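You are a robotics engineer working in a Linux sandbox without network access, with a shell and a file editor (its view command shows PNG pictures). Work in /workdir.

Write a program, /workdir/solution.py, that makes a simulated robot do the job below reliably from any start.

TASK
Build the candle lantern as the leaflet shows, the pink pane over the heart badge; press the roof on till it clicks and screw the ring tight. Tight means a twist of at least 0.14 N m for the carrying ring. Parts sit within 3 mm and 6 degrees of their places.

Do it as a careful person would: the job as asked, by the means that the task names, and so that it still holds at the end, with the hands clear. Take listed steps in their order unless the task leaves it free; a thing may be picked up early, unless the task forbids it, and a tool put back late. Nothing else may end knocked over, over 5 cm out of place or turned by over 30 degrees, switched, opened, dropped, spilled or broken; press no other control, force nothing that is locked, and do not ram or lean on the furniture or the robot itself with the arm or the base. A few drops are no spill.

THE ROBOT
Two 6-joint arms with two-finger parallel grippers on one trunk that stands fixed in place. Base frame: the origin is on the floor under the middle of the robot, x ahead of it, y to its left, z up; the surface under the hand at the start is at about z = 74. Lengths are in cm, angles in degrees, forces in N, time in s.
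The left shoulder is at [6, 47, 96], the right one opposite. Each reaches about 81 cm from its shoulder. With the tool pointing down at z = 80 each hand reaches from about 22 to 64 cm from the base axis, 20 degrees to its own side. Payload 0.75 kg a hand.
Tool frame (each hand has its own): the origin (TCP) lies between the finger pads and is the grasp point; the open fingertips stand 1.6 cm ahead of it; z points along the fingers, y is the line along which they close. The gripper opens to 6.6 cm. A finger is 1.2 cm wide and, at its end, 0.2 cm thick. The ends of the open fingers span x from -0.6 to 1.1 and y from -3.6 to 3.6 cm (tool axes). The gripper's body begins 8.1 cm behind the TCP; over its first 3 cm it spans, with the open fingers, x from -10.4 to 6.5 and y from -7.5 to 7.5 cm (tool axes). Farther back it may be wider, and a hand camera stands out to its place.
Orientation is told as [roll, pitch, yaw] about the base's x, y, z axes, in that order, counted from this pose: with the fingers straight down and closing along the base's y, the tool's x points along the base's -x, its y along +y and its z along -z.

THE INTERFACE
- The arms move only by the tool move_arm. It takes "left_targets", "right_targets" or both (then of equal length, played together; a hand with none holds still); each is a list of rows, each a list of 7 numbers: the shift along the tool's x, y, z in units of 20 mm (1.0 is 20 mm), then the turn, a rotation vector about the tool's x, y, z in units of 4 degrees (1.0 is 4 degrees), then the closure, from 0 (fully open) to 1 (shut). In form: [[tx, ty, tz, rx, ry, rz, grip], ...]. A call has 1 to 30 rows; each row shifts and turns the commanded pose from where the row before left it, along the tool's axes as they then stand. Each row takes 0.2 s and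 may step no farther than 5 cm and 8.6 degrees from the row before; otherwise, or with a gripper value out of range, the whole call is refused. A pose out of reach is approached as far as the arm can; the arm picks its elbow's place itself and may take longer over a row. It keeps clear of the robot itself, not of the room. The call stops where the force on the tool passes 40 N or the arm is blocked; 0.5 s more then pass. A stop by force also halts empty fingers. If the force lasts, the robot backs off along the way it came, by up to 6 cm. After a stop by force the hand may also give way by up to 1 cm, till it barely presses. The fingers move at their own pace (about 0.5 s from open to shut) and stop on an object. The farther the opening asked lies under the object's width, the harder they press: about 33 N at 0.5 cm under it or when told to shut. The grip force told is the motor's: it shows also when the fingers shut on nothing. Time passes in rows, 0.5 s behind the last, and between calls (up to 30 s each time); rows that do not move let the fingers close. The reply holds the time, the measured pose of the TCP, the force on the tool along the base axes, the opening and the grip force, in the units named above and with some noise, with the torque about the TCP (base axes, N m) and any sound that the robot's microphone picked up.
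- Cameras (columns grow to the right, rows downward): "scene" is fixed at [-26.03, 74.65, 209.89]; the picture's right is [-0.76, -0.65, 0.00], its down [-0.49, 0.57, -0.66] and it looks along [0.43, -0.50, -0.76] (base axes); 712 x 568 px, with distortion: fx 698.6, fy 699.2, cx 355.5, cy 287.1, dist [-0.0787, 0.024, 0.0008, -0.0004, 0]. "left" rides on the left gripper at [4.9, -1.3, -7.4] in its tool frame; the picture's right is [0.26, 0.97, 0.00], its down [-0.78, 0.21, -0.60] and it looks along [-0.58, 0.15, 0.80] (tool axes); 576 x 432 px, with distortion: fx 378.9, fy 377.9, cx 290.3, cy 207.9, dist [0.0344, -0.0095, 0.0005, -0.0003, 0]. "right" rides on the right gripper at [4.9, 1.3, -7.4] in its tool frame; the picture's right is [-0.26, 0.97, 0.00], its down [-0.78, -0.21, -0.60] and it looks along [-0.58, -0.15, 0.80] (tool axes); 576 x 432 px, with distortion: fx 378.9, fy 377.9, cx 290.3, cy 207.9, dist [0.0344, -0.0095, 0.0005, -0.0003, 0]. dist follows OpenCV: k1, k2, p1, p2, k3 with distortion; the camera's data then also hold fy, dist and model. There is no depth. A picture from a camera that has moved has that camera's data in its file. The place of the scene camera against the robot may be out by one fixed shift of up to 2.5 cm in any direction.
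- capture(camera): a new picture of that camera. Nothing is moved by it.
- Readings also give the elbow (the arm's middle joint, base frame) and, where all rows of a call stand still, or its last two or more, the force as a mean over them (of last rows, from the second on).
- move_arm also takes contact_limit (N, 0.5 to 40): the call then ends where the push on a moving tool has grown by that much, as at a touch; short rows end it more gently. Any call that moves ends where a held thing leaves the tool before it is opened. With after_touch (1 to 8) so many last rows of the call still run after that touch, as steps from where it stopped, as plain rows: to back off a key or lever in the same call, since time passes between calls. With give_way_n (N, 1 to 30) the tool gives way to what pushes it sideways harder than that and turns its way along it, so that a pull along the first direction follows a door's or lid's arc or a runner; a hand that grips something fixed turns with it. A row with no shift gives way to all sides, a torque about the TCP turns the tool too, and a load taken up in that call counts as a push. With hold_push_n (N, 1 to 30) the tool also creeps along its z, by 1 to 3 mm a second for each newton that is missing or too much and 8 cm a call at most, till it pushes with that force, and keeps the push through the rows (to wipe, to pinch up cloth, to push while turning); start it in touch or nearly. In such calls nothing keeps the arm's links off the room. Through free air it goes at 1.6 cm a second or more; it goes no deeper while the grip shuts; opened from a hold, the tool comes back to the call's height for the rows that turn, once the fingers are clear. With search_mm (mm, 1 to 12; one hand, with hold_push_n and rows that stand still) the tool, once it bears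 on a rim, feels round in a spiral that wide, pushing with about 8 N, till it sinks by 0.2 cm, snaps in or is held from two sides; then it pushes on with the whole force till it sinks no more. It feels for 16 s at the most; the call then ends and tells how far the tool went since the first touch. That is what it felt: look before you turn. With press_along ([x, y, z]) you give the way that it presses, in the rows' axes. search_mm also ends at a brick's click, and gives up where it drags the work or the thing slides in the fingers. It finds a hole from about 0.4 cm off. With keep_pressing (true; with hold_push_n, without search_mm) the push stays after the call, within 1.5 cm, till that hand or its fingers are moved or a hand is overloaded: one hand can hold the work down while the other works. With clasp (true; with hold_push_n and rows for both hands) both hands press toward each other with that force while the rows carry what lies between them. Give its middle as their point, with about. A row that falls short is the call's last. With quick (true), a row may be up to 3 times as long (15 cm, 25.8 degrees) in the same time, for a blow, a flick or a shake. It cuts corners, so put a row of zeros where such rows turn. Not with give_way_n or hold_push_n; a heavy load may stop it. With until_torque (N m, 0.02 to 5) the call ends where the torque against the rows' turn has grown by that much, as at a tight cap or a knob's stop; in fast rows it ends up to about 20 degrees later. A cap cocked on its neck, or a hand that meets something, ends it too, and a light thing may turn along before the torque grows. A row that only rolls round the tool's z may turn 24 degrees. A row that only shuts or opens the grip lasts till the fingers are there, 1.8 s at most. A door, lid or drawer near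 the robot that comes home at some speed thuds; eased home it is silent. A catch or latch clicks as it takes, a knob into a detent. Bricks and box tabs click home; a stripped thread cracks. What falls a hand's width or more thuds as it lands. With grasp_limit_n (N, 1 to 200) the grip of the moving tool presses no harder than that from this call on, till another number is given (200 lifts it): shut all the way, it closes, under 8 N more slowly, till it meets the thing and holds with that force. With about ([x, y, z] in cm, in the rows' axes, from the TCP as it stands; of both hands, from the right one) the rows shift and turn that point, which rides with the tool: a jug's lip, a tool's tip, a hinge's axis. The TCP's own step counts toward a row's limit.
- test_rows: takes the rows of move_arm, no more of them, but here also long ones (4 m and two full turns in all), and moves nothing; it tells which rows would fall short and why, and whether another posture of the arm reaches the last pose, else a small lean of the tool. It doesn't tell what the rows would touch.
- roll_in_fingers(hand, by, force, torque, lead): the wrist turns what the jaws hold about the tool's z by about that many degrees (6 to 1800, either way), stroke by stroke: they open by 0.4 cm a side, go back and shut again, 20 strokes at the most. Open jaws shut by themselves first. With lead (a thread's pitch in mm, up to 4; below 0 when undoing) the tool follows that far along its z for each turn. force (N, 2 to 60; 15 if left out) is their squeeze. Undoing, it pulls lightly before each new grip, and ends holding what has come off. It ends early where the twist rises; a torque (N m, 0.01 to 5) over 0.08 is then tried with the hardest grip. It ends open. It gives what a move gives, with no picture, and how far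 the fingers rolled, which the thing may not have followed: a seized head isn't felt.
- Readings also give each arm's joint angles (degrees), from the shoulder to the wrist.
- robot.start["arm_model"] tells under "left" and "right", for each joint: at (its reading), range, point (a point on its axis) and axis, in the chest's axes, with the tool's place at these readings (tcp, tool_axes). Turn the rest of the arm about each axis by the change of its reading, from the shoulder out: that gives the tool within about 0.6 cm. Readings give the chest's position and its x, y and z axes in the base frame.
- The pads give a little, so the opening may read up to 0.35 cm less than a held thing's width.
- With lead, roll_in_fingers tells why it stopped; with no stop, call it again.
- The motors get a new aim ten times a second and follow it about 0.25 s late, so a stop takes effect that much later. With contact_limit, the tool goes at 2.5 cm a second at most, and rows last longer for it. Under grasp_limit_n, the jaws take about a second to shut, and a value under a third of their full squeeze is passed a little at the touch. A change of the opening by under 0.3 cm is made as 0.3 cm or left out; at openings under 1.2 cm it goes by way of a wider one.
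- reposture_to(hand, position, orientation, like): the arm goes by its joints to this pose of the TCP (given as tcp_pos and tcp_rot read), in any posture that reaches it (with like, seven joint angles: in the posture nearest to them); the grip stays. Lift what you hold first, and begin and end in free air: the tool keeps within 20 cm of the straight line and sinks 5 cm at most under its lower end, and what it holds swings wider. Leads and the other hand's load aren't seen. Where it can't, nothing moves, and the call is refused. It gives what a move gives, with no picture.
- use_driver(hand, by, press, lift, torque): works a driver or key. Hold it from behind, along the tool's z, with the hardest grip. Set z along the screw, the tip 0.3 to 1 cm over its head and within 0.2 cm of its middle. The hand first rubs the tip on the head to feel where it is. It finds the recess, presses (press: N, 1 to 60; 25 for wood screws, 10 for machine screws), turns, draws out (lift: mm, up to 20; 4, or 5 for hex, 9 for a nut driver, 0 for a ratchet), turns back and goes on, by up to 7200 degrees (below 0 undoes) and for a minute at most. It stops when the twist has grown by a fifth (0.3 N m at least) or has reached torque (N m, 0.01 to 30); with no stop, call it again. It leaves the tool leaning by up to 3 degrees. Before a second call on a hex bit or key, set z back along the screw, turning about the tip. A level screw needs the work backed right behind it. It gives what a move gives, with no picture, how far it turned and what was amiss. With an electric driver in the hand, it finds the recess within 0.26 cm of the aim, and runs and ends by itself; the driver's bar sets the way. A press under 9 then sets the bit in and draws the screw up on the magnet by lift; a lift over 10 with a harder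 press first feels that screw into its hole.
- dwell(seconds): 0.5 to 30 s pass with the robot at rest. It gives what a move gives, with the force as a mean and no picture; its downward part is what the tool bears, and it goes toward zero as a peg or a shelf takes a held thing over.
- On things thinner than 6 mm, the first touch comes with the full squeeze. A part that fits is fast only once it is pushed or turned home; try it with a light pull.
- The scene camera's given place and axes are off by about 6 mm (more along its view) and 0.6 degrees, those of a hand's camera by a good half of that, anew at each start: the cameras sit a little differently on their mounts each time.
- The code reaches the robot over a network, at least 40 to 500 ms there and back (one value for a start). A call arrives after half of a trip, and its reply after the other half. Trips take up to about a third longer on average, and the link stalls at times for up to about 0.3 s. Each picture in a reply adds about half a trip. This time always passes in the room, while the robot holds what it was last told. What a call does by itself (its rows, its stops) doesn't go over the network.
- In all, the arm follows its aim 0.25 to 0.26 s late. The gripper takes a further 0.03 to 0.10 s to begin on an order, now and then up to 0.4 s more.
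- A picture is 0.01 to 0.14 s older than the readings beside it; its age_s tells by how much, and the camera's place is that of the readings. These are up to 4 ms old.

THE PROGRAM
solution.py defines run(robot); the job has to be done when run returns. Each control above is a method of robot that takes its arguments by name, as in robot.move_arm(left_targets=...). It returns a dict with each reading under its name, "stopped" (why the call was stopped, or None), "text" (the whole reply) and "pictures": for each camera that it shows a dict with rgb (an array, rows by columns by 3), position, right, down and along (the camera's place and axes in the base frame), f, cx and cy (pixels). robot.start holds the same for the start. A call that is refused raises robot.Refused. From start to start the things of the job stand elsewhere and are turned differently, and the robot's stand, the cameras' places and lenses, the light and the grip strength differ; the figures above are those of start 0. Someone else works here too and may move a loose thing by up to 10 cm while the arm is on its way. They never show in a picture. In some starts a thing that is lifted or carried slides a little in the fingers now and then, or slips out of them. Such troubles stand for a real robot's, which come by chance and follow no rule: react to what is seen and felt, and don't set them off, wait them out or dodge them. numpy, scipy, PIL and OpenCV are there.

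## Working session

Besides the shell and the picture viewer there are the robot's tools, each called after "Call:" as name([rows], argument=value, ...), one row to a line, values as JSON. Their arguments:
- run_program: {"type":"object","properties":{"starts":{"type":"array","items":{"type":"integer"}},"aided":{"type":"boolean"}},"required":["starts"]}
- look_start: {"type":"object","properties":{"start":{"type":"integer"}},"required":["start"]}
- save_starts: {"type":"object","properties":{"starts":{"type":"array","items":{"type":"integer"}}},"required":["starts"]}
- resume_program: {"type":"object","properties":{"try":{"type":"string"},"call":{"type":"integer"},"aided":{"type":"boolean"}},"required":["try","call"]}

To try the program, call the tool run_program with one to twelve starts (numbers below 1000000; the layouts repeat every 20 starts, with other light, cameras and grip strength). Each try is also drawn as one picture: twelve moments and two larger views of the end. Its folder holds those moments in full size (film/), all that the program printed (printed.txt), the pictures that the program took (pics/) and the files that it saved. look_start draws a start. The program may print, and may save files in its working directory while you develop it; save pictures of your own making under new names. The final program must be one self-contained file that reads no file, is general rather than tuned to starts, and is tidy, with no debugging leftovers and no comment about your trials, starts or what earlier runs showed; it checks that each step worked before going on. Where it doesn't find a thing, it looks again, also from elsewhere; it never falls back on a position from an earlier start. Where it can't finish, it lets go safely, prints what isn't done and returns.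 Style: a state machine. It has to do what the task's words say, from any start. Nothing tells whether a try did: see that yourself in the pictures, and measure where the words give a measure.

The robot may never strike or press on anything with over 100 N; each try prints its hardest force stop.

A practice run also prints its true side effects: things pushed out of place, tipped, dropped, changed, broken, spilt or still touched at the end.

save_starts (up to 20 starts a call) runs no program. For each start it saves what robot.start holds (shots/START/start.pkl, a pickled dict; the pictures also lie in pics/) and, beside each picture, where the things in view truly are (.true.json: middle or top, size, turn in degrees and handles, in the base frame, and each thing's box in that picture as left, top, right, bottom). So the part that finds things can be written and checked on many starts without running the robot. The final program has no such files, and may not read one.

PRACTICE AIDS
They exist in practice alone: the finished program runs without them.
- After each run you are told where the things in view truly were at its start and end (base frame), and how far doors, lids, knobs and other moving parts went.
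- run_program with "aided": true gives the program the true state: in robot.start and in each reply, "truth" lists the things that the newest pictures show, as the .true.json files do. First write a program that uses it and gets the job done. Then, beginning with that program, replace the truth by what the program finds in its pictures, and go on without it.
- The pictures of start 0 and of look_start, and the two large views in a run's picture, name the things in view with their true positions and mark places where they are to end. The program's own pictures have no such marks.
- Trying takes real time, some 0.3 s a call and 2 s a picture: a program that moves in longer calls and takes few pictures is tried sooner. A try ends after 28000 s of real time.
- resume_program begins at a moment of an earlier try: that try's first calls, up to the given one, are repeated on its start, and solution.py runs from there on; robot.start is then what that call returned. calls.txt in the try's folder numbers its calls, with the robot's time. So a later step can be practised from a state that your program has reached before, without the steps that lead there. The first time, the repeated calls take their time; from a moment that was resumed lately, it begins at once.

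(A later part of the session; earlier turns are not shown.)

View /workdir/v/a.png

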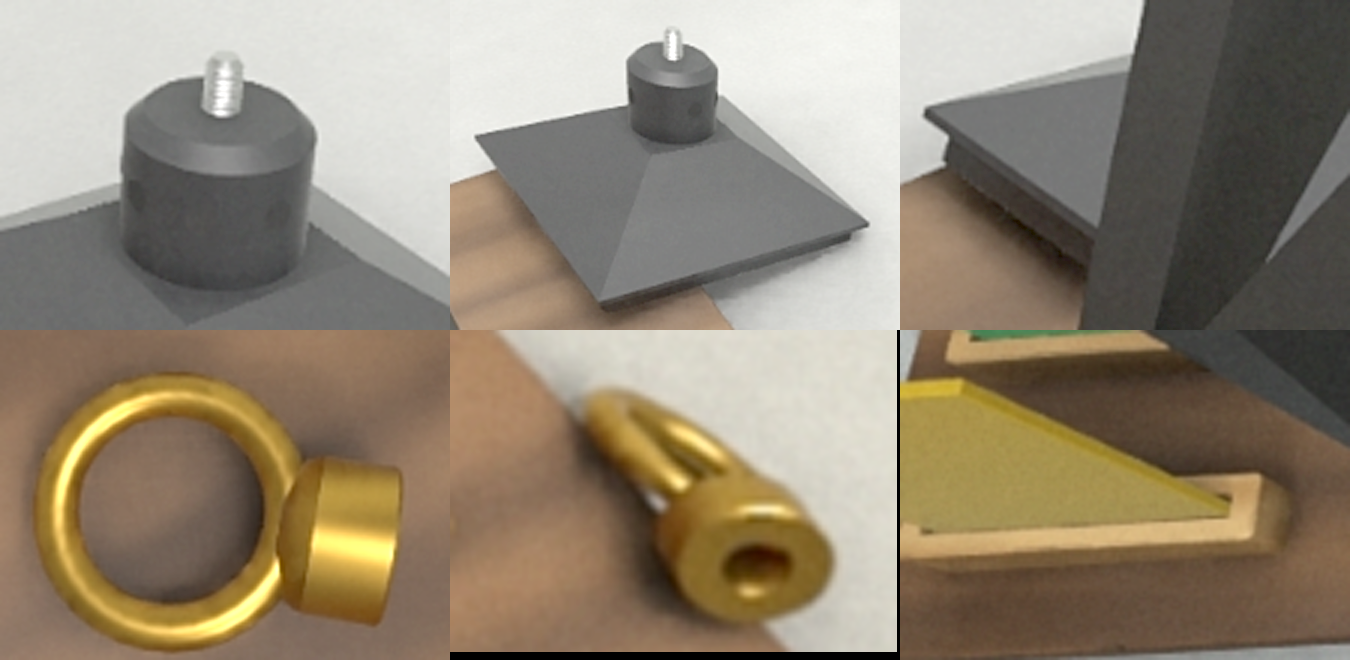

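```bash
cd /workdir; ls; cat src/a_geom.py; cat src/b_vision.py
```

```text
cal.pkl
dev.py
dv.py
fit0.pkl
fitdev.py
mont.py
o.txt
pics
runs
shots
solution.py
src
start0
t1.py
t1.txt
t10.py
t11.py
t12.py
t13.py
t2.py
t3.py
t4.py
t5.py
t6.py
t7.py
t8.py
t9.py
v
import time

import cv2
import numpy as np
from scipy.spatial import ConvexHull
from scipy.spatial.transform import Rotation

# ----------------------------------------------------------------------------------------------
# Poses (4 x 4 matrices; centimetres, and degrees at the interfaces)
# ----------------------------------------------------------------------------------------------
X, Y, Z = np.eye(3)
TOOL_DOWN = np.diag([-1.0, 1.0, -1.0])


def unit(v):
    v = np.asarray(v, float)
    return v / np.maximum(np.linalg.norm(v, axis=-1, keepdims=True), 1e-12)


def norm(v):
    return float(np.linalg.norm(v))


def wrap(angle, period=360.0):
    return (angle + period / 2) % period - period / 2


def rot(vector):
    """Rotation matrix of a rotation vector in radians."""
    return cv2.Rodrigues(np.asarray(vector, float))[0]


def rotvec(matrix):
    return Rotation.from_matrix(matrix[:3, :3]).as_rotvec()


def pose(rotation=None, position=(0.0, 0.0, 0.0)):
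    out = np.eye(4)
    if rotation is not None:
        out[:3, :3] = rotation
    out[:3, 3] = position
    return out


def shift(x=0.0, y=0.0, z=0.0):
    return pose(None, (x, y, z))


def turn(axis, degrees):
    return pose(rot(np.asarray(axis, float) * np.radians(degrees)))


def inv(t):
    return pose(t[:3, :3].T, -t[:3, :3].T @ t[:3, 3])


def apply(t, points):
    return np.asarray(points, float) @ t[:3, :3].T + t[:3, 3]


def upright(x, y, z, yaw=0.0):
    return shift(x, y, z) @ turn(Z, yaw)


def yaw_of(t):
    return float(np.degrees(np.arctan2(t[1, 0] - t[0, 1], t[0, 0] + t[1, 1])))


def angle_between(a, b):
    return float(np.degrees(np.arccos(np.clip(unit(a) @ unit(b), -1.0, 1.0))))


def tilt_of(t):
    return angle_between(t[:3, 2], Z)


def swing(a, b):
    """The smallest rotation that takes direction a to direction b."""
    return rot(unit(np.cross(a, b)) * np.radians(angle_between(a, b)))


def frame_from(z, y, position=(0.0, 0.0, 0.0)):
    z = unit(z)
    x = unit(np.cross(y, z))
    return pose(np.column_stack([x, np.cross(z, x), z]), position)


def gap(a, b):
    """Distance and angle between two poses."""
    return norm(a[:3, 3] - b[:3, 3]), float(np.degrees(norm(rotvec(inv(a) @ b))))


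def blend(a, b, share):
    return pose(a[:3, :3] @ rot(share * rotvec(inv(a) @ b)), a[:3, 3] + share * (b[:3, 3] - a[:3, 3]))


def nudge(t, step):
    """Pose t moved by a small shift and turn, both in the parent's axes, about its own origin."""
    return pose(rot(step[3:6]) @ t[:3, :3], t[:3, 3] + step[:3])


def offset(a, b):
    """The nudge that takes pose a to pose b."""
    return np.concatenate([b[:3, 3] - a[:3, 3], rotvec(b[:3, :3] @ a[:3, :3].T)])

# ----------------------------------------------------------------------------------------------
# Shapes: unions of convex pieces, each with a paint
# ----------------------------------------------------------------------------------------------
def box(xs, ys, zs):
    return np.array([(x, y, z) for x in xs for y in ys for z in zs], float)


def rounded_box(half_x, half_y, radius, levels):
    """A slab with round corners; levels are (inset, height) pairs."""
    arc = np.radians([0.0, 30.0, 60.0, 90.0])
    return np.array([(sx * (half_x - radius + (radius - inset) * np.cos(a)),
                      sy * (half_y - radius + (radius - inset) * np.sin(a)), z)
                     for inset, z in levels for sx in (1, -1) for sy in (1, -1) for a in arc])


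def lathe(profile, sides=36):
    """A body of revolution about z; the profile holds (radius, height) pairs."""
    angles = np.arange(sides) * 2 * np.pi / sides
    return np.array([(r * np.cos(a), r * np.sin(a), z) for r, z in profile for a in angles])


def torus(major, minor, height, pieces=20):
    """The convex pieces of a loop that stands in the x-z plane."""
    tube = np.arange(12) * np.pi / 6
    cuts = [[((major + minor * np.cos(t)) * np.cos(a), minor * np.sin(t),
              height + (major + minor * np.cos(t)) * np.sin(a)) for t in tube]
            for a in np.arange(pieces + 1) * 2 * np.pi / pieces]
    return [np.array(a + b) for a, b in zip(cuts, cuts[1:])]


class Piece:
    def __init__(self, corners, paint):
        self.corners, self.paint = np.asarray(corners, float), paint
        self.planes = np.unique(ConvexHull(self.corners).equations.round(4) + 0.0, axis=0)
        self.middle = self.corners.mean(0)
        self.radius = np.linalg.norm(self.corners - self.middle, axis=1).max()

    def moved(self, t, paint):
        return Piece(apply(t, self.corners), paint)

    def entry(self, eye, rays):
        """How far along each unit ray from the eye the piece begins; infinite where it is missed."""
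        out = np.full(len(rays), np.inf)
        to_middle = self.middle - eye
        near = (rays @ to_middle) ** 2 > to_middle @ to_middle - self.radius ** 2
        if near.any():
            slope = rays[near] @ self.planes[:, :3].T
            slope[slope == 0] = 1e-12
            cross = -(self.planes[:, :3] @ eye + self.planes[:, 3]) / slope
            enter = np.where(slope < 0, cross, 0.0).max(1)
            leave = np.where(slope > 0, cross, np.inf).min(1)
            out[near] = np.where(enter < leave, enter, np.inf)
        return out

    def distance(self, points):
        """A lower bound of the points' distance from the piece; negative inside it."""
        return (points @ self.planes[:, :3].T + self.planes[:, 3]).max(-1)


def outline(shape, eye, spacing):
    """Points on the visible outline of a shape, their outward directions and their paints.

    The eye is given in the shape's axes and the spacing is an angle. Pieces without a paint only hide others.
    """
    points, outward, paints = [], [], []
    for piece in shape:
        if piece.paint is None:
            continue
        view = frame_from(piece.middle - eye, (0.31, 0.83, 0.47), eye)
        seen = apply(inv(view), piece.corners)
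        if seen[:, 2].min() < 0.1:
            continue
        flat = seen[:, :2] / seen[:, 2:]
        order = cv2.convexHull((1e4 * flat).astype(np.float32), returnPoints=False).ravel()
        after = np.roll(order, -1)
        reach = np.concatenate([[0.0], np.cumsum(np.linalg.norm(flat[after] - flat[order], axis=1))])
        at = np.arange(spacing / 2, reach[-1], spacing)
        edge = np.searchsorted(reach, at, side="right") - 1
        start, end = piece.corners[order[edge]], piece.corners[after[edge]]
        share = (at - reach[edge]) / (reach[edge + 1] - reach[edge])
        normal = unit(np.cross(end - start, start - eye))
        points.append(start + share[:, None] * (end - start))
        outward.append(normal * np.sign(np.sum(normal * (start - piece.middle), axis=1))[:, None])
        paints += [piece.paint] * len(at)
    if not paints:
        return np.zeros((0, 3)), np.zeros((0, 3)), np.array([], str)
    points, outward, paints = np.concatenate(points), np.concatenate(outward), np.array(paints)
    depth = np.linalg.norm(points - eye, axis=1)
    keep = np.ones(len(points), bool)
    for aside in (0.001, 0.008):
        rays = unit(unit(points - eye) + aside * outward)
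        for piece in shape:
            entry = piece.entry(eye, rays)
            keep &= ~((entry < depth + 0.1) | (np.isfinite(entry) & (paints == piece.paint)))
    return points[keep], outward[keep], paints[keep]


# ----------------------------------------------------------------------------------------------
# Pictures and colours (colours are relative to the grey of the table)
# ----------------------------------------------------------------------------------------------
def ramp(value, zero, one):
    return np.clip((value - zero) / (one - zero), 0.0, 1.0)


def likeness(paint, rgb):
    """How much each colour looks like a paint, from 0 to 1."""
    r, g, b = rgb[..., 0], rgb[..., 1], rgb[..., 2]
    top = np.maximum(np.maximum(r, g), b) + 0.03
    spread = (top - 0.03 - np.minimum(np.minimum(r, g), b)) / top
    if paint == "black":
        return ramp(top, 0.72, 0.5) * ramp(spread * top, 0.14, 0.07)
    if paint == "brass":
        return ramp((g - b) / top, 0.27, 0.42) * ramp((r - g) / top, -0.02, 0.05) * ramp(top, 0.14, 0.24)
    if paint == "yellow":
        return ramp((g - b) / top, 0.3, 0.45) * ramp((r - g) / top, 0.32, 0.24) * ramp((r - g) / top, -0.25, -0.1)
    if paint == "pink":
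        return ramp((r - g) / top, 0.2, 0.35) * ramp((b - g) / top, -0.02, 0.08) * ramp(top, 0.2, 0.3)
    if paint == "green":
        return ramp((g - np.maximum(r, b)) / top, 0.08, 0.22) * ramp(top, 0.18, 0.28)
    if paint == "blue":
        return ramp((b - r) / top, 0.25, 0.45) * ramp((b - g) / top, 0.05, 0.2) * ramp(top, 0.2, 0.3)
    if paint == "red":
        return ramp((r - g) / top, 0.35, 0.5) * ramp((b - g) / top, -0.08, 0.0) * ramp(top, 0.25, 0.4)
    if paint == "wood":
        return ramp((r - g) / top, 0.1, 0.2) * ramp((g - b) / top, 0.03, 0.09) * ramp((g - b) / top, 0.42, 0.32)
    if paint == "cream":
        return (ramp((g - b) / top, 0.04, 0.085) * ramp((g - b) / top, 0.32, 0.24)
                * ramp(np.abs(r - g - 0.03 * top) / top, 0.12, 0.07) * ramp(top, 0.35, 0.5))
    return ramp(spread, 0.13, 0.07) * ramp(top, 0.52, 0.68)


def table_grey(rgb):
    """The commonest pale colour of a picture."""
    pixels = cv2.blur(rgb, (5, 5))[::5, ::5].reshape(-1, 3) + 1.0
    tint = np.log(pixels[:, [0, 2]] / pixels[:, [1]])
    pale = (pixels.mean(1) > 90) & (np.abs(tint).max(1) < 0.25)
    if pale.sum() < 50:
        return np.full(3, 160.0)
    chosen, centre = pale, np.median(tint[pale], axis=0)
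    for _ in range(5):
        away = np.abs(tint - centre).max(1)
        chosen = pale & (away <= max(0.03, np.percentile(away[pale], 10)))
        centre = tint[chosen].mean(0)
    return np.median(pixels[chosen], axis=0)


class Picture:
    """A camera picture with its lens, the camera's pose and a mask of what the hand hides."""

    def __init__(self, data, camera, grey):
        self.raw, self.camera, self.grey = data["rgb"], camera, np.asarray(grey, np.float32)
        self.focal = np.array([data["f"], data.get("fy", data["f"])], float)
        self.centre = np.array([data["cx"], data["cy"]], float)
        self.dist = np.array(data.get("dist", np.zeros(5)), float)
        self.blind = np.ones(self.raw.shape[:2], np.uint8)
        self.blind[3:-3, 3:-3] = 0

    @property
    def eye(self):
        return self.camera[:3, 3]

    def project(self, points):
        """Pixels of points; those far out of view come out far outside the picture."""
        seen = apply(inv(self.camera), points)
        depth = np.maximum(seen[..., 2], 1e-3)
        x, y = seen[..., 0] / depth, seen[..., 1] / depth
        k1, k2, p1, p2, k3 = self.dist
        r2 = np.minimum(x * x + y * y, 1.5)
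        gain = 1 + r2 * (k1 + r2 * (k2 + r2 * k3))
        bent = np.stack([x * gain + 2 * p1 * x * y + p2 * (r2 + 2 * x * x),
                         y * gain + 2 * p2 * x * y + p1 * (r2 + 2 * y * y)], -1)
        bent[seen[..., 2] < 1e-3] = 50.0
        return np.clip(bent, -50.0, 50.0) * self.focal + self.centre

    def rays(self, pixels):
        lens = np.array([[self.focal[0], 0, self.centre[0]], [0, self.focal[1], self.centre[1]], [0, 0, 1]])
        flat = cv2.undistortPoints(np.array(pixels, float).reshape(-1, 1, 2), lens, self.dist).reshape(-1, 2)
        return unit(np.column_stack([flat, np.ones(len(flat))])) @ self.camera[:3, :3].T

    def at_height(self, pixels, z):
        rays = self.rays(pixels)
        return self.eye + rays * ((z - self.eye[2]) / np.minimum(rays[:, 2], -1e-3))[:, None]

    def colours(self, pixels):
        """Interpolated colours at a two-dimensional array of pixels."""
        pixels = pixels.astype(np.float32)
        return cv2.remap(self.raw.astype(np.float32), pixels[..., 0], pixels[..., 1], cv2.INTER_LINEAR,
                         borderMode=cv2.BORDER_REPLICATE) / self.grey

    def paint_map(self, paint, blur=1.0):
        return likeness(paint, cv2.GaussianBlur(self.raw.astype(np.float32), (0, 0), blur) / self.grey)

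    def look_up(self, image, pixels):
        """The nearest values of an image; pixels outside it get those of its border."""
        index = np.rint(pixels).astype(int)
        return image[np.clip(index[..., 1], 0, image.shape[0] - 1), np.clip(index[..., 0], 0, image.shape[1] - 1)]

    def shows(self, pixels):
        return self.look_up(self.blind, pixels) == 0

    def cover(self, shape, place):
        """The mask of a shape at a place."""
        mask = np.zeros(self.blind.shape, np.uint8)
        for piece in shape:
            corners = apply(place, piece.corners)
            if len(corners) <= 24:
                shares = np.linspace(0.0, 0.5, 7)[:, None, None, None]
                corners = (corners[:, None] * shares + corners[None] * (1 - shares)).reshape(-1, 3)
            seen = apply(inv(self.camera), corners)
            corners = corners[np.hypot(seen[:, 0], seen[:, 1]) < 2.5 * seen[:, 2]]
            if len(corners) > 2:
                cv2.fillConvexPoly(mask, cv2.convexHull(np.rint(self.project(corners)).astype(np.int32)), 1)
        return mask

    def hide(self, shape, place, margin):
        disc = cv2.getStructuringElement(cv2.MORPH_ELLIPSE, (2 * margin + 1, 2 * margin + 1))
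        self.blind |= cv2.dilate(self.cover(shape, place), disc)


# ----------------------------------------------------------------------------------------------
# Fitting a shape's outline to the edges in pictures
# ----------------------------------------------------------------------------------------------
def match_edges(picture, shape, place, reach):
    """For each outline point in view: the point, the edge's normal, the edge's pixel, and if one was found."""
    eye = apply(inv(place), picture.eye)
    points, outward, paints = outline(shape, eye, (4.0 if reach > 5 else 2.5) / picture.focal[0])
    pixels = picture.project(apply(place, points))
    normals = unit(picture.project(apply(place, points + 0.01 * outward)) - pixels)
    keep = picture.shows(pixels) & picture.shows(pixels + 3 * normals)
    points, paints, pixels, normals = points[keep], paints[keep], pixels[keep], normals[keep]
    if not len(points):
        return points, normals, pixels, np.zeros(0, bool)
    steps = np.arange(-reach - 5.0, reach + 5.25, 0.5)
    lines = pixels[:, None] + normals[:, None] * steps[:, None]
    along = normals[:, None, ::-1] * (1.0, -1.0)
    colours = sum(picture.colours(lines + side * along) for side in (-1.0, 0.0, 1.0)) / 3
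    inside = np.zeros(colours.shape[:2])
    for paint in set(paints):
        inside[paints == paint] = likeness(paint, colours[paints == paint])
    total = np.cumsum(inside, axis=1)
    index = np.arange(10, len(steps) - 10)
    score = (total[:, index - 1] - total[:, index - 6] - total[:, index + 5] + total[:, index]) / 5
    score *= picture.shows(lines[:, index])
    best = np.argmax(score * np.exp(-0.5 * (steps[index] / (1.5 * reach)) ** 2), axis=1)
    rows = np.arange(len(points))
    found = score[rows, best] > 0.3
    best = index[best]
    contrast = unit(colours[rows, best + 5] - colours[rows, best - 5])
    level = np.einsum("nkc,nc->nk", colours, contrast)
    near = best[:, None] + np.arange(-5, 6)
    slope = sum(level[rows[:, None], near + k] - level[rows[:, None], near - k] for k in (1, 2))
    peak = 1 + np.argmax(slope[:, 1:-1], axis=1)
    before, top, after = (slope[rows, peak + k] for k in (-1, 0, 1))
    fine = np.clip(0.5 * (after - before) / np.maximum(2 * top - before - after, 1e-6), -1.0, 1.0)
    return points, normals, pixels + normals * (steps[near[rows, peak]] + 0.5 * fine)[:, None], found


class Fit:
    """A pose, how well the outline there is backed by edges, and the information that they give about it."""

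    def __init__(self, place, support, matched, information):
        self.place, self.support, self.matched, self.information = place, support, matched, information


def fit_shape(pictures, shape, guess, slack, reaches=(10, 6, 4, 3, 2), prior=None):
    """Moves a shape from a guessed pose onto its edges.

    The slack gives how far the pose may stray from the prior (by default the guess) in the shape's own axes:
    three shifts and three turns.
    """
    place, prior = guess, guess if prior is None else prior
    axes = np.kron(np.eye(2), prior[:3, :3])
    spring = axes @ np.diag(1.0 / np.concatenate([slack[:3], np.radians(slack[3:])]) ** 2) @ axes.T
    information, misses, expected = np.zeros((6, 6)), np.zeros(0), 0
    for reach in reaches:
        matches = [(picture, *match_edges(picture, shape, place, reach)) for picture in pictures]
        expected = sum(len(found) for *_, found in matches)
        for scale in (reach / 2, reach / 4, reach / 5):
            slopes, misses = [], []
            for picture, points, normals, edges, found in matches:
                world, normal = apply(place, points[found]), normals[found]
                pixels = picture.project(world)
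                pull = np.stack([np.sum((picture.project(world + 1e-3 * axis) - pixels) * normal, axis=1)
                                 for axis in np.eye(3)], 1) * 1e3
                slopes.append(np.column_stack([pull, np.cross(world - place[:3, 3], pull)]))
                misses.append(np.sum((edges[found] - pixels) * normal, axis=1))
            slopes, misses = np.concatenate(slopes), np.concatenate(misses)
            weighted = slopes.T / (1 + (misses / scale) ** 2) / (1.0 + scale) ** 2
            information = weighted @ slopes
            place = nudge(place, np.linalg.solve(information + spring,
                                                 weighted @ misses + spring @ offset(place, prior)))
    matched = int(np.sum(np.abs(misses) < 1.0))
    return Fit(place, matched / max(expected, 1), matched, information)


def seeds(picture, paint, height, size, area, count):
    """The places at a height, within an area (x0, x1, y0, y1), round which most of a paint is seen."""
    grid = np.stack(np.meshgrid(np.arange(area[0], area[1], 0.4), np.arange(area[2], area[3], 0.4), [height]), -1)
    pixels = picture.project(grid[:, :, 0])
    painted = picture.look_up(picture.paint_map(paint), pixels) * picture.shows(pixels)
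    amount = cv2.GaussianBlur(painted.astype(np.float32), (0, 0), size / 3 / 0.4, borderType=cv2.BORDER_CONSTANT)
    peaks = np.argwhere((amount == cv2.dilate(amount, np.ones((7, 7)))) & (amount > 0.05))
    return [grid[row, column, 0] for row, column in sorted(peaks, key=lambda p: -amount[p[0], p[1]])[:count]]


def hunt(picture, shape, guesses, radius):
    """Slides each guessed pose over the table by up to a radius; returns (score, pose) pairs, best first."""
    maps, results = {}, []
    for guess in guesses:
        points, outward, paints = outline(shape, apply(inv(guess), picture.eye), 6.0 / picture.focal[0])
        if len(points) < 8:
            continue
        pixels = picture.project(apply(guess, points))
        normals = 2.5 * unit(picture.project(apply(guess, points + 0.01 * outward)) - pixels)
        span = radius * picture.focal[0] / norm(guess[:3, 3] - picture.eye)
        steps = np.linspace(-span, span, 2 * int(min(span / 2.5, 12)) + 1)
        slides = np.stack(np.meshgrid(steps, steps), -1).reshape(-1, 1, 2)
        score = np.zeros(len(slides))
        for paint in set(paints):
            if paint not in maps:
                maps[paint] = cv2.GaussianBlur(picture.paint_map(paint), (0, 0), 1.5)
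            at, normal = pixels[paints == paint] + slides, normals[paints == paint]
            step = picture.look_up(maps[paint], at - normal) - picture.look_up(maps[paint], at + normal)
            score += np.sum(np.maximum(step, 0.0) * picture.shows(at), axis=1)
        middle = apply(guess, points.mean(0))
        moved = picture.at_height(picture.project(middle) + slides[np.argmax(score), 0], middle[2])[0]
        results.append((score.max() / len(points), pose(None, moved - middle) @ guess))
    return sorted(results, key=lambda result: -result[0])
```

```bash
cd /workdir; cat dev.py; cat dv.py; cat mont.py; cat src/probe_base.py; cat solution.py | tail -80; cat t11.py
```

```text
import sys,pickle,json,glob,os
exec(open('/workdir/src/a_geom.py').read())
from mont import mont
np.set_printoptions(precision=2,suppress=True,linewidth=170)
class Pic:
    def __init__(s,d):
        s.rgb=d['rgb'].astype(np.float32); s.raw=d['rgb']
        s.K=np.array([[d['f'],0,d['cx']],[0,d.get('fy',d['f']),d['cy']],[0,0,1]]); s.dist=np.array(d.get('dist',np.zeros(5)),float)
        s.T=pose(Rotation.from_matrix(np.array([d['right'],d['down'],d['along']]).T).as_matrix(),d['position'])
    def project(s,P):
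        x=P[...,0]/P[...,2];y=P[...,1]/P[...,2];k1,k2,p1,p2,k3=s.dist;r=x*x+y*y;g=1+r*(k1+r*(k2+r*k3))
        return np.stack([s.K[0,0]*(x*g+2*p1*x*y+p2*(r+2*x*x))+s.K[0,2],s.K[1,1]*(y*g+p1*(r+2*y*y)+2*p2*x*y)+s.K[1,2]],-1)
    def rays(s,uv):
        u=cv2.undistortPoints(np.array(uv,float).reshape(-1,1,2),s.K,s.dist).reshape(-1,2)
        return unit(np.c_[u,np.ones(len(u))])
def truth(s):
    out={}
    for c in('scene','left','right'):
        for t in json.load(open(f'/workdir/shots/{s}/pics/000_{c}.true.json'))['things']: out[t['name']]=t
    return out
def start(s): return pickle.load(open(f'/workdir/shots/{s}/start.pkl','rb'))
def rd(r,h): return pose(Rotation.from_euler('xyz',r[h+'_tcp_rot'],degrees=True).as_matrix()@TOOL_DOWN,r[h+'_tcp_pos'])
SH={'left':np.array([6,47,96.]),'right':np.array([6,-47,96.])}
def qread(r,h):
    q=np.array(r[h+'_joint angles'])[[0,1,3,4,5,6]]; return q*([-1,1,1,-1,1,-1] if h=='left' else 1)
def chain(h,q):
    out=[];T=pose(None,SH[h])
    for a,ax,l in zip(q,(Z,Y,Y,Z,Y,Z),((0,0,0),(5.955,0,30),(0,0,30),(0,0,0),(0,0,19.97),(0,0,0))):
        T=T@turn(ax,a); out.append((T[:3,3],T[:3,:3]@ax)); T=T@shift(*l)
    return T,out
def fk(h,q): return chain(h,q)[0]
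def jac(h,q):
    T,ch=chain(h,q); return np.array([np.r_[np.cross(a,T[:3,3]-p),a] for p,a in ch]).T
def ik(h,T):
    w=T[:3,3]-19.97*T[:3,2]-SH[h]; q0=np.arctan2(w[1],w[0]); r=np.hypot(w[0],w[1]); d=norm(w); a=np.hypot(5.955,30); b=np.arctan2(5.955,30)
    e=np.arccos(np.clip((d*d-a*a-900)/(60*a),-1,1)); q1=np.arctan2(r,w[2])-np.arctan2(30*np.sin(e),a+30*np.cos(e))-b; q2=e+b
    M=(rot(Z*q0)@rot(Y*(q1+q2))).T@T[:3,:3]
    return np.degrees([q0,q1,q2,np.arctan2(M[1,2],M[0,2]),np.arccos(M[2,2]),np.arctan2(M[2,1],-M[2,0])])
import sys,pickle,json,glob,os
from dev import rd,qread,fk,jac,ik,SH,truth,start,mont,chain
exec(open('/workdir/src/a_geom.py').read());exec(open('/workdir/src/b_vision.py').read())
np.set_printoptions(precision=2,suppress=True,linewidth=170)
def given(d): return pose(Rotation.from_matrix(np.array([d['right'],d['down'],d['along']]).T).as_matrix(),d['position'])
def draw(p,items,s=2,g=0.7,im=None):
    if im is None:
        im=cv2.resize(p.raw[...,::-1],None,fx=s,fy=s,interpolation=cv2.INTER_CUBIC); im=np.clip((im/255.)**g*255*1.05,0,255).astype(np.uint8)
    for shape,T in items:
        P,O,_=outline(shape,apply(inv(T),p.eye),3/380)
        for u in p.project(apply(T,P)):
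            if np.abs(u).max()<3000: cv2.circle(im,tuple(np.round(((u+.5)*s-.5)*16).astype(int).tolist()),9,(0,0,255) if p.shows(u) else (255,100,0),-1,cv2.LINE_AA,4)
    return im
def crop(im,p,P,s,half):
    u=(p.project(np.array(P,float))*s).astype(int); im=cv2.copyMakeBorder(im,half,half,half,half,0); u=np.clip(u,0,[im.shape[1]-2*half,im.shape[0]-2*half])
    return im[u[1]:u[1]+2*half,u[0]:u[0]+2*half][::-1,::-1]
def finger_shape(op):
    V=np.r_[box((-.165,.853),(0,.075),(1.6,)),[(-2.04,.48,-4.07),(2.07,.3,-4.07),(-2.04,2.27,-4.07),(2.07,2.27,-4.07)]]
    return [Piece((V+[0,op/2,0])*[1,s,1],'black') for s in(1,-1)]
def knuckles(op):
    V=np.r_[box((-2.1,2.1),(.3,2.3),(-4.0,)),box((-2.6,2.62),(.3,2.3),(-4.9,-6.0)),box((-2,1.8),(.3,2.3),(-8.1,))]
    return [Piece((V+[0,op/2,0])*[1,s,1],None) for s in(1,-1)]
def load(run):
    """pictures of a probe run with finger-calibrated mounts: list of (hand, Picture, reading)"""
    log=pickle.load(open(f'/workdir/runs/{run}/log.pkl','rb')); out=[]; last=log[0][2]; M={}
    for n,k,r in log:
        if 'left_tcp_pos' in r: last=r
        for h,d in r.get('pictures',{}).items():
            if h!='scene': out.append((h,d,last))
    res=[]
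    for h in('left','right'):
        m=inv(rd(log[0][2],h))@given(log[0][2]['pictures'][h])
        ps=[Picture(d,m,table_grey(d['rgb'])) for hh,d,l in out if hh==h and l[h+'_opening']>6.5][:6]
        f=fit_shape(ps,finger_shape(6.59),np.eye(4),np.array([.3,.3,.3,.35,.35,.35]),(20,14,8,5,3,2)); M[h]=inv(f.place)@m
        g=np.median([p.grey for p in ps],0)
        for hh,d,l in out:
            if hh==h:
                p=Picture(d,given(d)@inv(m)@M[h],g); p.tool=given(d)@inv(m); p.mount=M[h]; op=l[h+'_opening']; p.hide(finger_shape(op)+knuckles(op),p.tool,3); res.append((h,p,l))
    return res
def fit_dims(fn,v,data,reaches,sig,slack=np.array([3,3,3,10,10,10.])):
    """data: list of [picture, place]; fn(v)-> list of (corners, paint)"""
    v=np.array(v,float);v0=v.copy();n=len(v)
    for reach in reaches:
        parts=fn(v); S=[Piece(*x) for x in parts]; V0=np.concatenate([x[0] for x in parts])
        dV=np.array([(np.concatenate([x[0] for x in fn(v+np.eye(n)[k]*1e-4)])-V0)/1e-4 for k in range(n)])
        pairs=[];o=0
        for c,_ in parts:
            hs=ConvexHull(c).simplices; pairs+=list({tuple(sorted((a+o,b+o))) for s in hs for a,b in((s[0],s[1]),(s[1],s[2]),(s[0],s[2]))}); o+=len(c)
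        pairs=np.array(pairs);A=V0[pairs[:,0]];B=V0[pairs[:,1]]
        H=np.diag(1/np.array(sig,float)**2); g=H@(v0-v); sup=[]
        for d in data:
            f=fit_shape([d[0]],S,d[1],slack,(reach,)); d[1]=T=f.place; p=d[0]; sup.append(f.support)
            P,nn,e,ok=match_edges(p,S,T,reach);P,nn,e=P[ok],nn[ok],e[ok]
            if len(P)<10: continue
            t=np.clip(((P[:,None]-A)*(B-A)).sum(2)/((B-A)**2).sum(1),0,1); k=np.linalg.norm(A+t[...,None]*(B-A)-P[:,None],axis=2).argmin(1); t=t[np.arange(len(k)),k][:,None]
            W=apply(T,P);u=p.project(W);pull=np.stack([((p.project(W+1e-3*a)-u)*nn).sum(1) for a in np.eye(3)],1)*1e3
            Jp=np.c_[pull,np.cross(W-T[:3,3],pull)]; Jd=np.einsum('knc,nc->nk',(dV[:,pairs[k,0]]*(1-t)+dV[:,pairs[k,1]]*t)@T[:3,:3].T,pull)
            r=((e-u)*nn).sum(1);w=1/(1+(r/(reach/5))**2)
            Hpp=Jp.T*w@Jp+np.diag(1/np.r_[slack[:3],np.radians(slack[3:])]**2);Hdp=Jd.T*w@Jp
            H+=Jd.T*w@Jd-Hdp@np.linalg.solve(Hpp,Hdp.T); g+=Jd.T@(w*r)-Hdp@np.linalg.solve(Hpp,Jp.T@(w*r))
        v=v+np.linalg.solve(H,g); print(reach,v.round(3).tolist(),'sup %.2f'%np.mean(sup))
    return v
import cv2,numpy as np,sys
def mont(files,cols,out,scale=1.0,labels=None):
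    ims=[cv2.imread(f) if isinstance(f,str) else f for f in files]
    ims=[cv2.resize(i,None,fx=scale,fy=scale,interpolation=cv2.INTER_AREA if scale<1 else cv2.INTER_CUBIC) for i in ims]
    h=max(i.shape[0] for i in ims);w=max(i.shape[1] for i in ims)
    rows=(len(ims)+cols-1)//cols
    M=np.zeros((rows*h,cols*w,3),np.uint8)
    for k,i in enumerate(ims):
        r,c=divmod(k,cols); M[r*h:r*h+i.shape[0],c*w:c*w+i.shape[1]]=i
        if labels: cv2.putText(M,str(labels[k]),(c*w+5,r*h+18),0,0.55,(0,255,255),2)
    cv2.imwrite(out,M)
import numpy as np, pickle, time, os
from scipy.spatial.transform import Rotation as Rot
R0=np.diag([-1.,1.,-1.])
def rpy2R(r): return Rot.from_euler('xyz',r,degrees=True).as_matrix()@R0
def R2rpy(R): return Rot.from_matrix(R@R0).as_euler('xyz',degrees=True)
class P:
    def __init__(s,robot):
        s.r=robot; s.last=robot.start; s.log=[('start',{},robot.start)]
        s.cmd={h:(np.array(robot.start[h+'_tcp_pos']),rpy2R(robot.start[h+'_tcp_rot'])) for h in('left','right')}
        s.grip={'left':0.,'right':0.}
    def call(s,name,**k):
        t=time.time()
        rep=getattr(s.r,name)(**k); s.log.append((name,k,rep))
        if 'left_tcp_pos' in rep: s.last=rep
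        s.dt=time.time()-t
        return rep
    def pose(s,h): return np.array(s.last[h+'_tcp_pos']),rpy2R(s.last[h+'_tcp_rot'])
    def rows(s,h,p,R,step=3.,ang=7.):
        p0,Ra=s.cmd[h]; rv=Rot.from_matrix(Ra.T@R).as_rotvec()
        n=int(max(1,np.ceil(np.linalg.norm(p-p0)/step),np.ceil(np.degrees(np.linalg.norm(rv))/ang)))
        out=[];Rc=Ra
        for i in range(n):
            out.append([*(Rc.T@(p-p0)/n/2),*(np.degrees(rv)/n/4),s.grip[h]]); Rc=Rc@Rot.from_rotvec(rv/n).as_matrix()
        return [[float(x) for x in r] for r in out]
    def go(s,h,p,R,step=3.,ang=7.,quiet=False,**k):
        p=np.array(p,float); rows=s.rows(h,p,R,step,ang)
        for i in range(0,len(rows),30):
            rep=s.call('move_arm',**{h+'_targets':rows[i:i+30]},**k)
        s.cmd[h]=(p,R)
        q,Q=s.pose(h)
        if not quiet: print(h,'cmd',p.round(2),R2rpy(R).round(1),'err',(q-p).round(2),np.degrees(Rot.from_matrix(Q@R.T).as_rotvec()).round(1),'F',rep[h+'_contact_force'],'J',rep[h+'_joint angles'],rep['stopped'],list(rep.get('pictures',{})),'t',rep['time_s'],'dt %.1f'%s.dt)
        return rep
    def snap(s,h):
        rep=s.call('capture',camera=h); return rep
    def save(s,name='log.pkl'):
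        pickle.dump(s.log,open(name,'wb'))
def mount(robot,h):
    pic=robot.start['pictures'][h]; p=np.array(robot.start[h+'_tcp_pos']);R=rpy2R(robot.start[h+'_tcp_rot'])
    return R.T@(pic['position']-p), R.T@np.array([pic['right'],pic['down'],pic['along']]).T
def lookat(robot,h,target,dist,rpy,pix=(0,-0.15)):
    c,C=mount(robot,h); R=rpy2R(rpy); d=np.array([pix[0],pix[1],1.]);d/=np.linalg.norm(d)
    return np.array(target)-R@(c+C@d*dist),R
import numpy as np, pickle, time, os
from scipy.spatial.transform import Rotation as Rot
R0=np.diag([-1.,1.,-1.])
def rpy2R(r): return Rot.from_euler('xyz',r,degrees=True).as_matrix()@R0
def R2rpy(R): return Rot.from_matrix(R@R0).as_euler('xyz',degrees=True)
class P:
    def __init__(s,robot):
        s.r=robot; s.last=robot.start; s.log=[('start',{},robot.start)]
        s.cmd={h:(np.array(robot.start[h+'_tcp_pos']),rpy2R(robot.start[h+'_tcp_rot'])) for h in('left','right')}
        s.grip={'left':0.,'right':0.}
    def call(s,name,**k):
        t=time.time()
        rep=getattr(s.r,name)(**k); s.log.append((name,k,rep))
        if 'left_tcp_pos' in rep: s.last=rep
        s.dt=time.time()-t
        return rep
    def pose(s,h): return np.array(s.last[h+'_tcp_pos']),rpy2R(s.last[h+'_tcp_rot'])
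    def rows(s,h,p,R,step=3.,ang=7.):
        p0,Ra=s.cmd[h]; rv=Rot.from_matrix(Ra.T@R).as_rotvec()
        n=int(max(1,np.ceil(np.linalg.norm(p-p0)/step),np.ceil(np.degrees(np.linalg.norm(rv))/ang)))
        out=[];Rc=Ra
        for i in range(n):
            out.append([*(Rc.T@(p-p0)/n/2),*(np.degrees(rv)/n/4),s.grip[h]]); Rc=Rc@Rot.from_rotvec(rv/n).as_matrix()
        return [[float(x) for x in r] for r in out]
    def go(s,h,p,R,step=3.,ang=7.,quiet=False,**k):
        p=np.array(p,float); rows=s.rows(h,p,R,step,ang)
        for i in range(0,len(rows),30):
            rep=s.call('move_arm',**{h+'_targets':rows[i:i+30]},**k)
        s.cmd[h]=(p,R)
        q,Q=s.pose(h)
        if not quiet: print(h,'cmd',p.round(2),R2rpy(R).round(1),'err',(q-p).round(2),np.degrees(Rot.from_matrix(Q@R.T).as_rotvec()).round(1),'F',rep[h+'_contact_force'],'J',rep[h+'_joint angles'],rep['stopped'],list(rep.get('pictures',{})),'t',rep['time_s'],'dt %.1f'%s.dt)
        return rep
    def snap(s,h):
        rep=s.call('capture',camera=h); return rep
    def save(s,name='log.pkl'):
        pickle.dump(s.log,open(name,'wb'))
def mount(robot,h):
    pic=robot.start['pictures'][h]; p=np.array(robot.start[h+'_tcp_pos']);R=rpy2R(robot.start[h+'_tcp_rot'])
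    return R.T@(pic['position']-p), R.T@np.array([pic['right'],pic['down'],pic['along']]).T
def lookat(robot,h,target,dist,rpy,pix=(0,-0.15)):
    c,C=mount(robot,h); R=rpy2R(rpy); d=np.array([pix[0],pix[1],1.]);d/=np.linalg.norm(d)
    return np.array(target)-R@(c+C@d*dist),R
def reach(h,p,R):
    w=p-20*R[:,2]; return np.linalg.norm(w-np.array([6,47 if h=='left' else -47,96]))
def run(robot):
    s=P(robot); T={t['name']:t for t in robot.start['truth']}
    fr=np.array(T['lantern frame']['centre']); rng=np.random.default_rng(int(fr[0]*10))
    park={'left':[28,35,108],'right':[28,-35,108]}
    for h in park: s.go(h,park[h],rpy2R([0,0,0]),quiet=True)
    for h,sg in(('left',1),('right',-1)):
        n=0; yaws=np.r_[np.linspace(0,110,5),np.linspace(90,-200,10)]*sg
        for yw in yaws:
            for k in range(300):
                R=Rot.from_euler('z',yw,degrees=True).as_matrix()@rpy2R([rng.uniform(-15,15),rng.uniform(-10,35),0])
                p,R=lookat(robot,h,fr,rng.uniform(24,30),R2rpy(R))
                if reach(h,p,R)<59.5 and p[2]>92 and p[0]>22: break
            else: continue
            s.go(h,p,R,step=4,ang=8,quiet=True); s.snap(h)
        s.go(h,[30,sg*15,105],rpy2R([0,0,-90*sg]),quiet=True)
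        s.go(h,[30,sg*15,105],rpy2R([0,0,0]),quiet=True)
        s.go(h,park[h],rpy2R([0,0,0]),quiet=True)
    if fr[1]<0:
      for h,sg in(('left',1),('right',-1)):
        s.go(h,[50,sg*36,112],rpy2R([0,-45,0]),quiet=True)
        for g in (0,0.2,0.4,0.6,0.8,1.0):
            s.grip[h]=g; r=s.call('move_arm',**{h+'_targets':[[0,0,0,0,0,0,g]]*2}); print(h,g,r[h+'_opening'],r[h+'_finger_force'],r['time_s']); s.snap(h)
        s.grip[h]=0; s.go(h,park[h],rpy2R([0,0,0]),quiet=True)
      s.go('left',[32,8,100],rpy2R([0,0,0]))
      s.go('right',[36,-25,100],rpy2R([0,0,0]))
      s.go('right',[36,-20,100],rpy2R([0,-50,90]))
      for y in (0,-45,-90,-135):
        s.go('left',[32,8,100],rpy2R([0,0,y])); s.snap('right')
      s.go('left',[32,8,100],rpy2R([0,0,-60]))
    else:
      p0=np.array([33,5,97.]);R=rpy2R([0,0,0])
      s.go('left',p0,R)
      for ax in range(3):
        for d in [.15]*7+[-.15]*10+[.3]:
            p0=p0+np.eye(3)[ax]*d; s.go('left',p0,R)
    s.save()
from dv import *
def frame(v):
    hb,zb,ch,po,pi,H,ro,zr,rad=v
    out=[(rounded_box(hb,hb,rad,[(ch,0),(0,ch),(0,zb-ch),(ch,zb)]),'black')]
    for sx in(1,-1):
        for sy in(1,-1): out.append((box((sx*pi,sx*po),(sy*pi,sy*po),(zb,H)),'black'))
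    out.append((lathe([(ro,zb),(ro,zr-.08),(ro-.08,zr)]),'brass'))
    return out
v=[5,1.4,.12,4.5,3.3,11.8,2.23,2.4,.3]
S=[Piece(*x) for x in frame(v)]
data=[];meta=[]
for run,s in(('002_start0',0),('003_start2',2),('003_start12',12)):
    t=truth(s)['lantern frame']; F=upright(*t['centre'][:2],74,t['yaw'])
    for h,p,l in load(run):
        if not p.shows(p.project(apply(F,[0,0,2]))): continue
        t0=time.time()
        G=[upright(*c[:2],74,y) for c in seeds(p,'black',75.4,8,(18,64,-22,22),3) for y in range(0,90,15)]
        R=hunt(p,S,G,3.5)[:3]
        fits=[fit_shape([p],S,T,np.array([3,3,2,5,5,20.]),(14,10,6,4,2)) for sc,T in R]
        if not fits: continue
        f=max(fits,key=lambda f:f.matched)
        print(s,h,np.round([r[0] for r in R],2),np.round([x.support for x in fits],2),f.matched,'%.1fs'%(time.time()-t0))
        if f.support>.5 and f.matched>150:
            T=f.place@turn(Z,90*round(wrap(t['yaw']-yaw_of(f.place))/90)); data.append([p,T]); meta.append((s,h,F,l))
v=fit_dims(frame,v,data,(3,3,2,2,2),[.001,1,1,1,1,.001,1,1,.1])
S=[Piece(*x) for x in frame(v)]
out=[]
for (p,T),(s,h,F,l) in zip(data,meta):
    f=fit_shape([p],S,T,np.array([3,3,2,5,5,20.]),(2,)); out.append((s,h,F,p.tool,p.mount,inv(p.camera)@f.place,f,p.camera))
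pickle.dump([(*o[:6],o[6].information,o[6].place) for o in out],open('cal.pkl','wb'))
```

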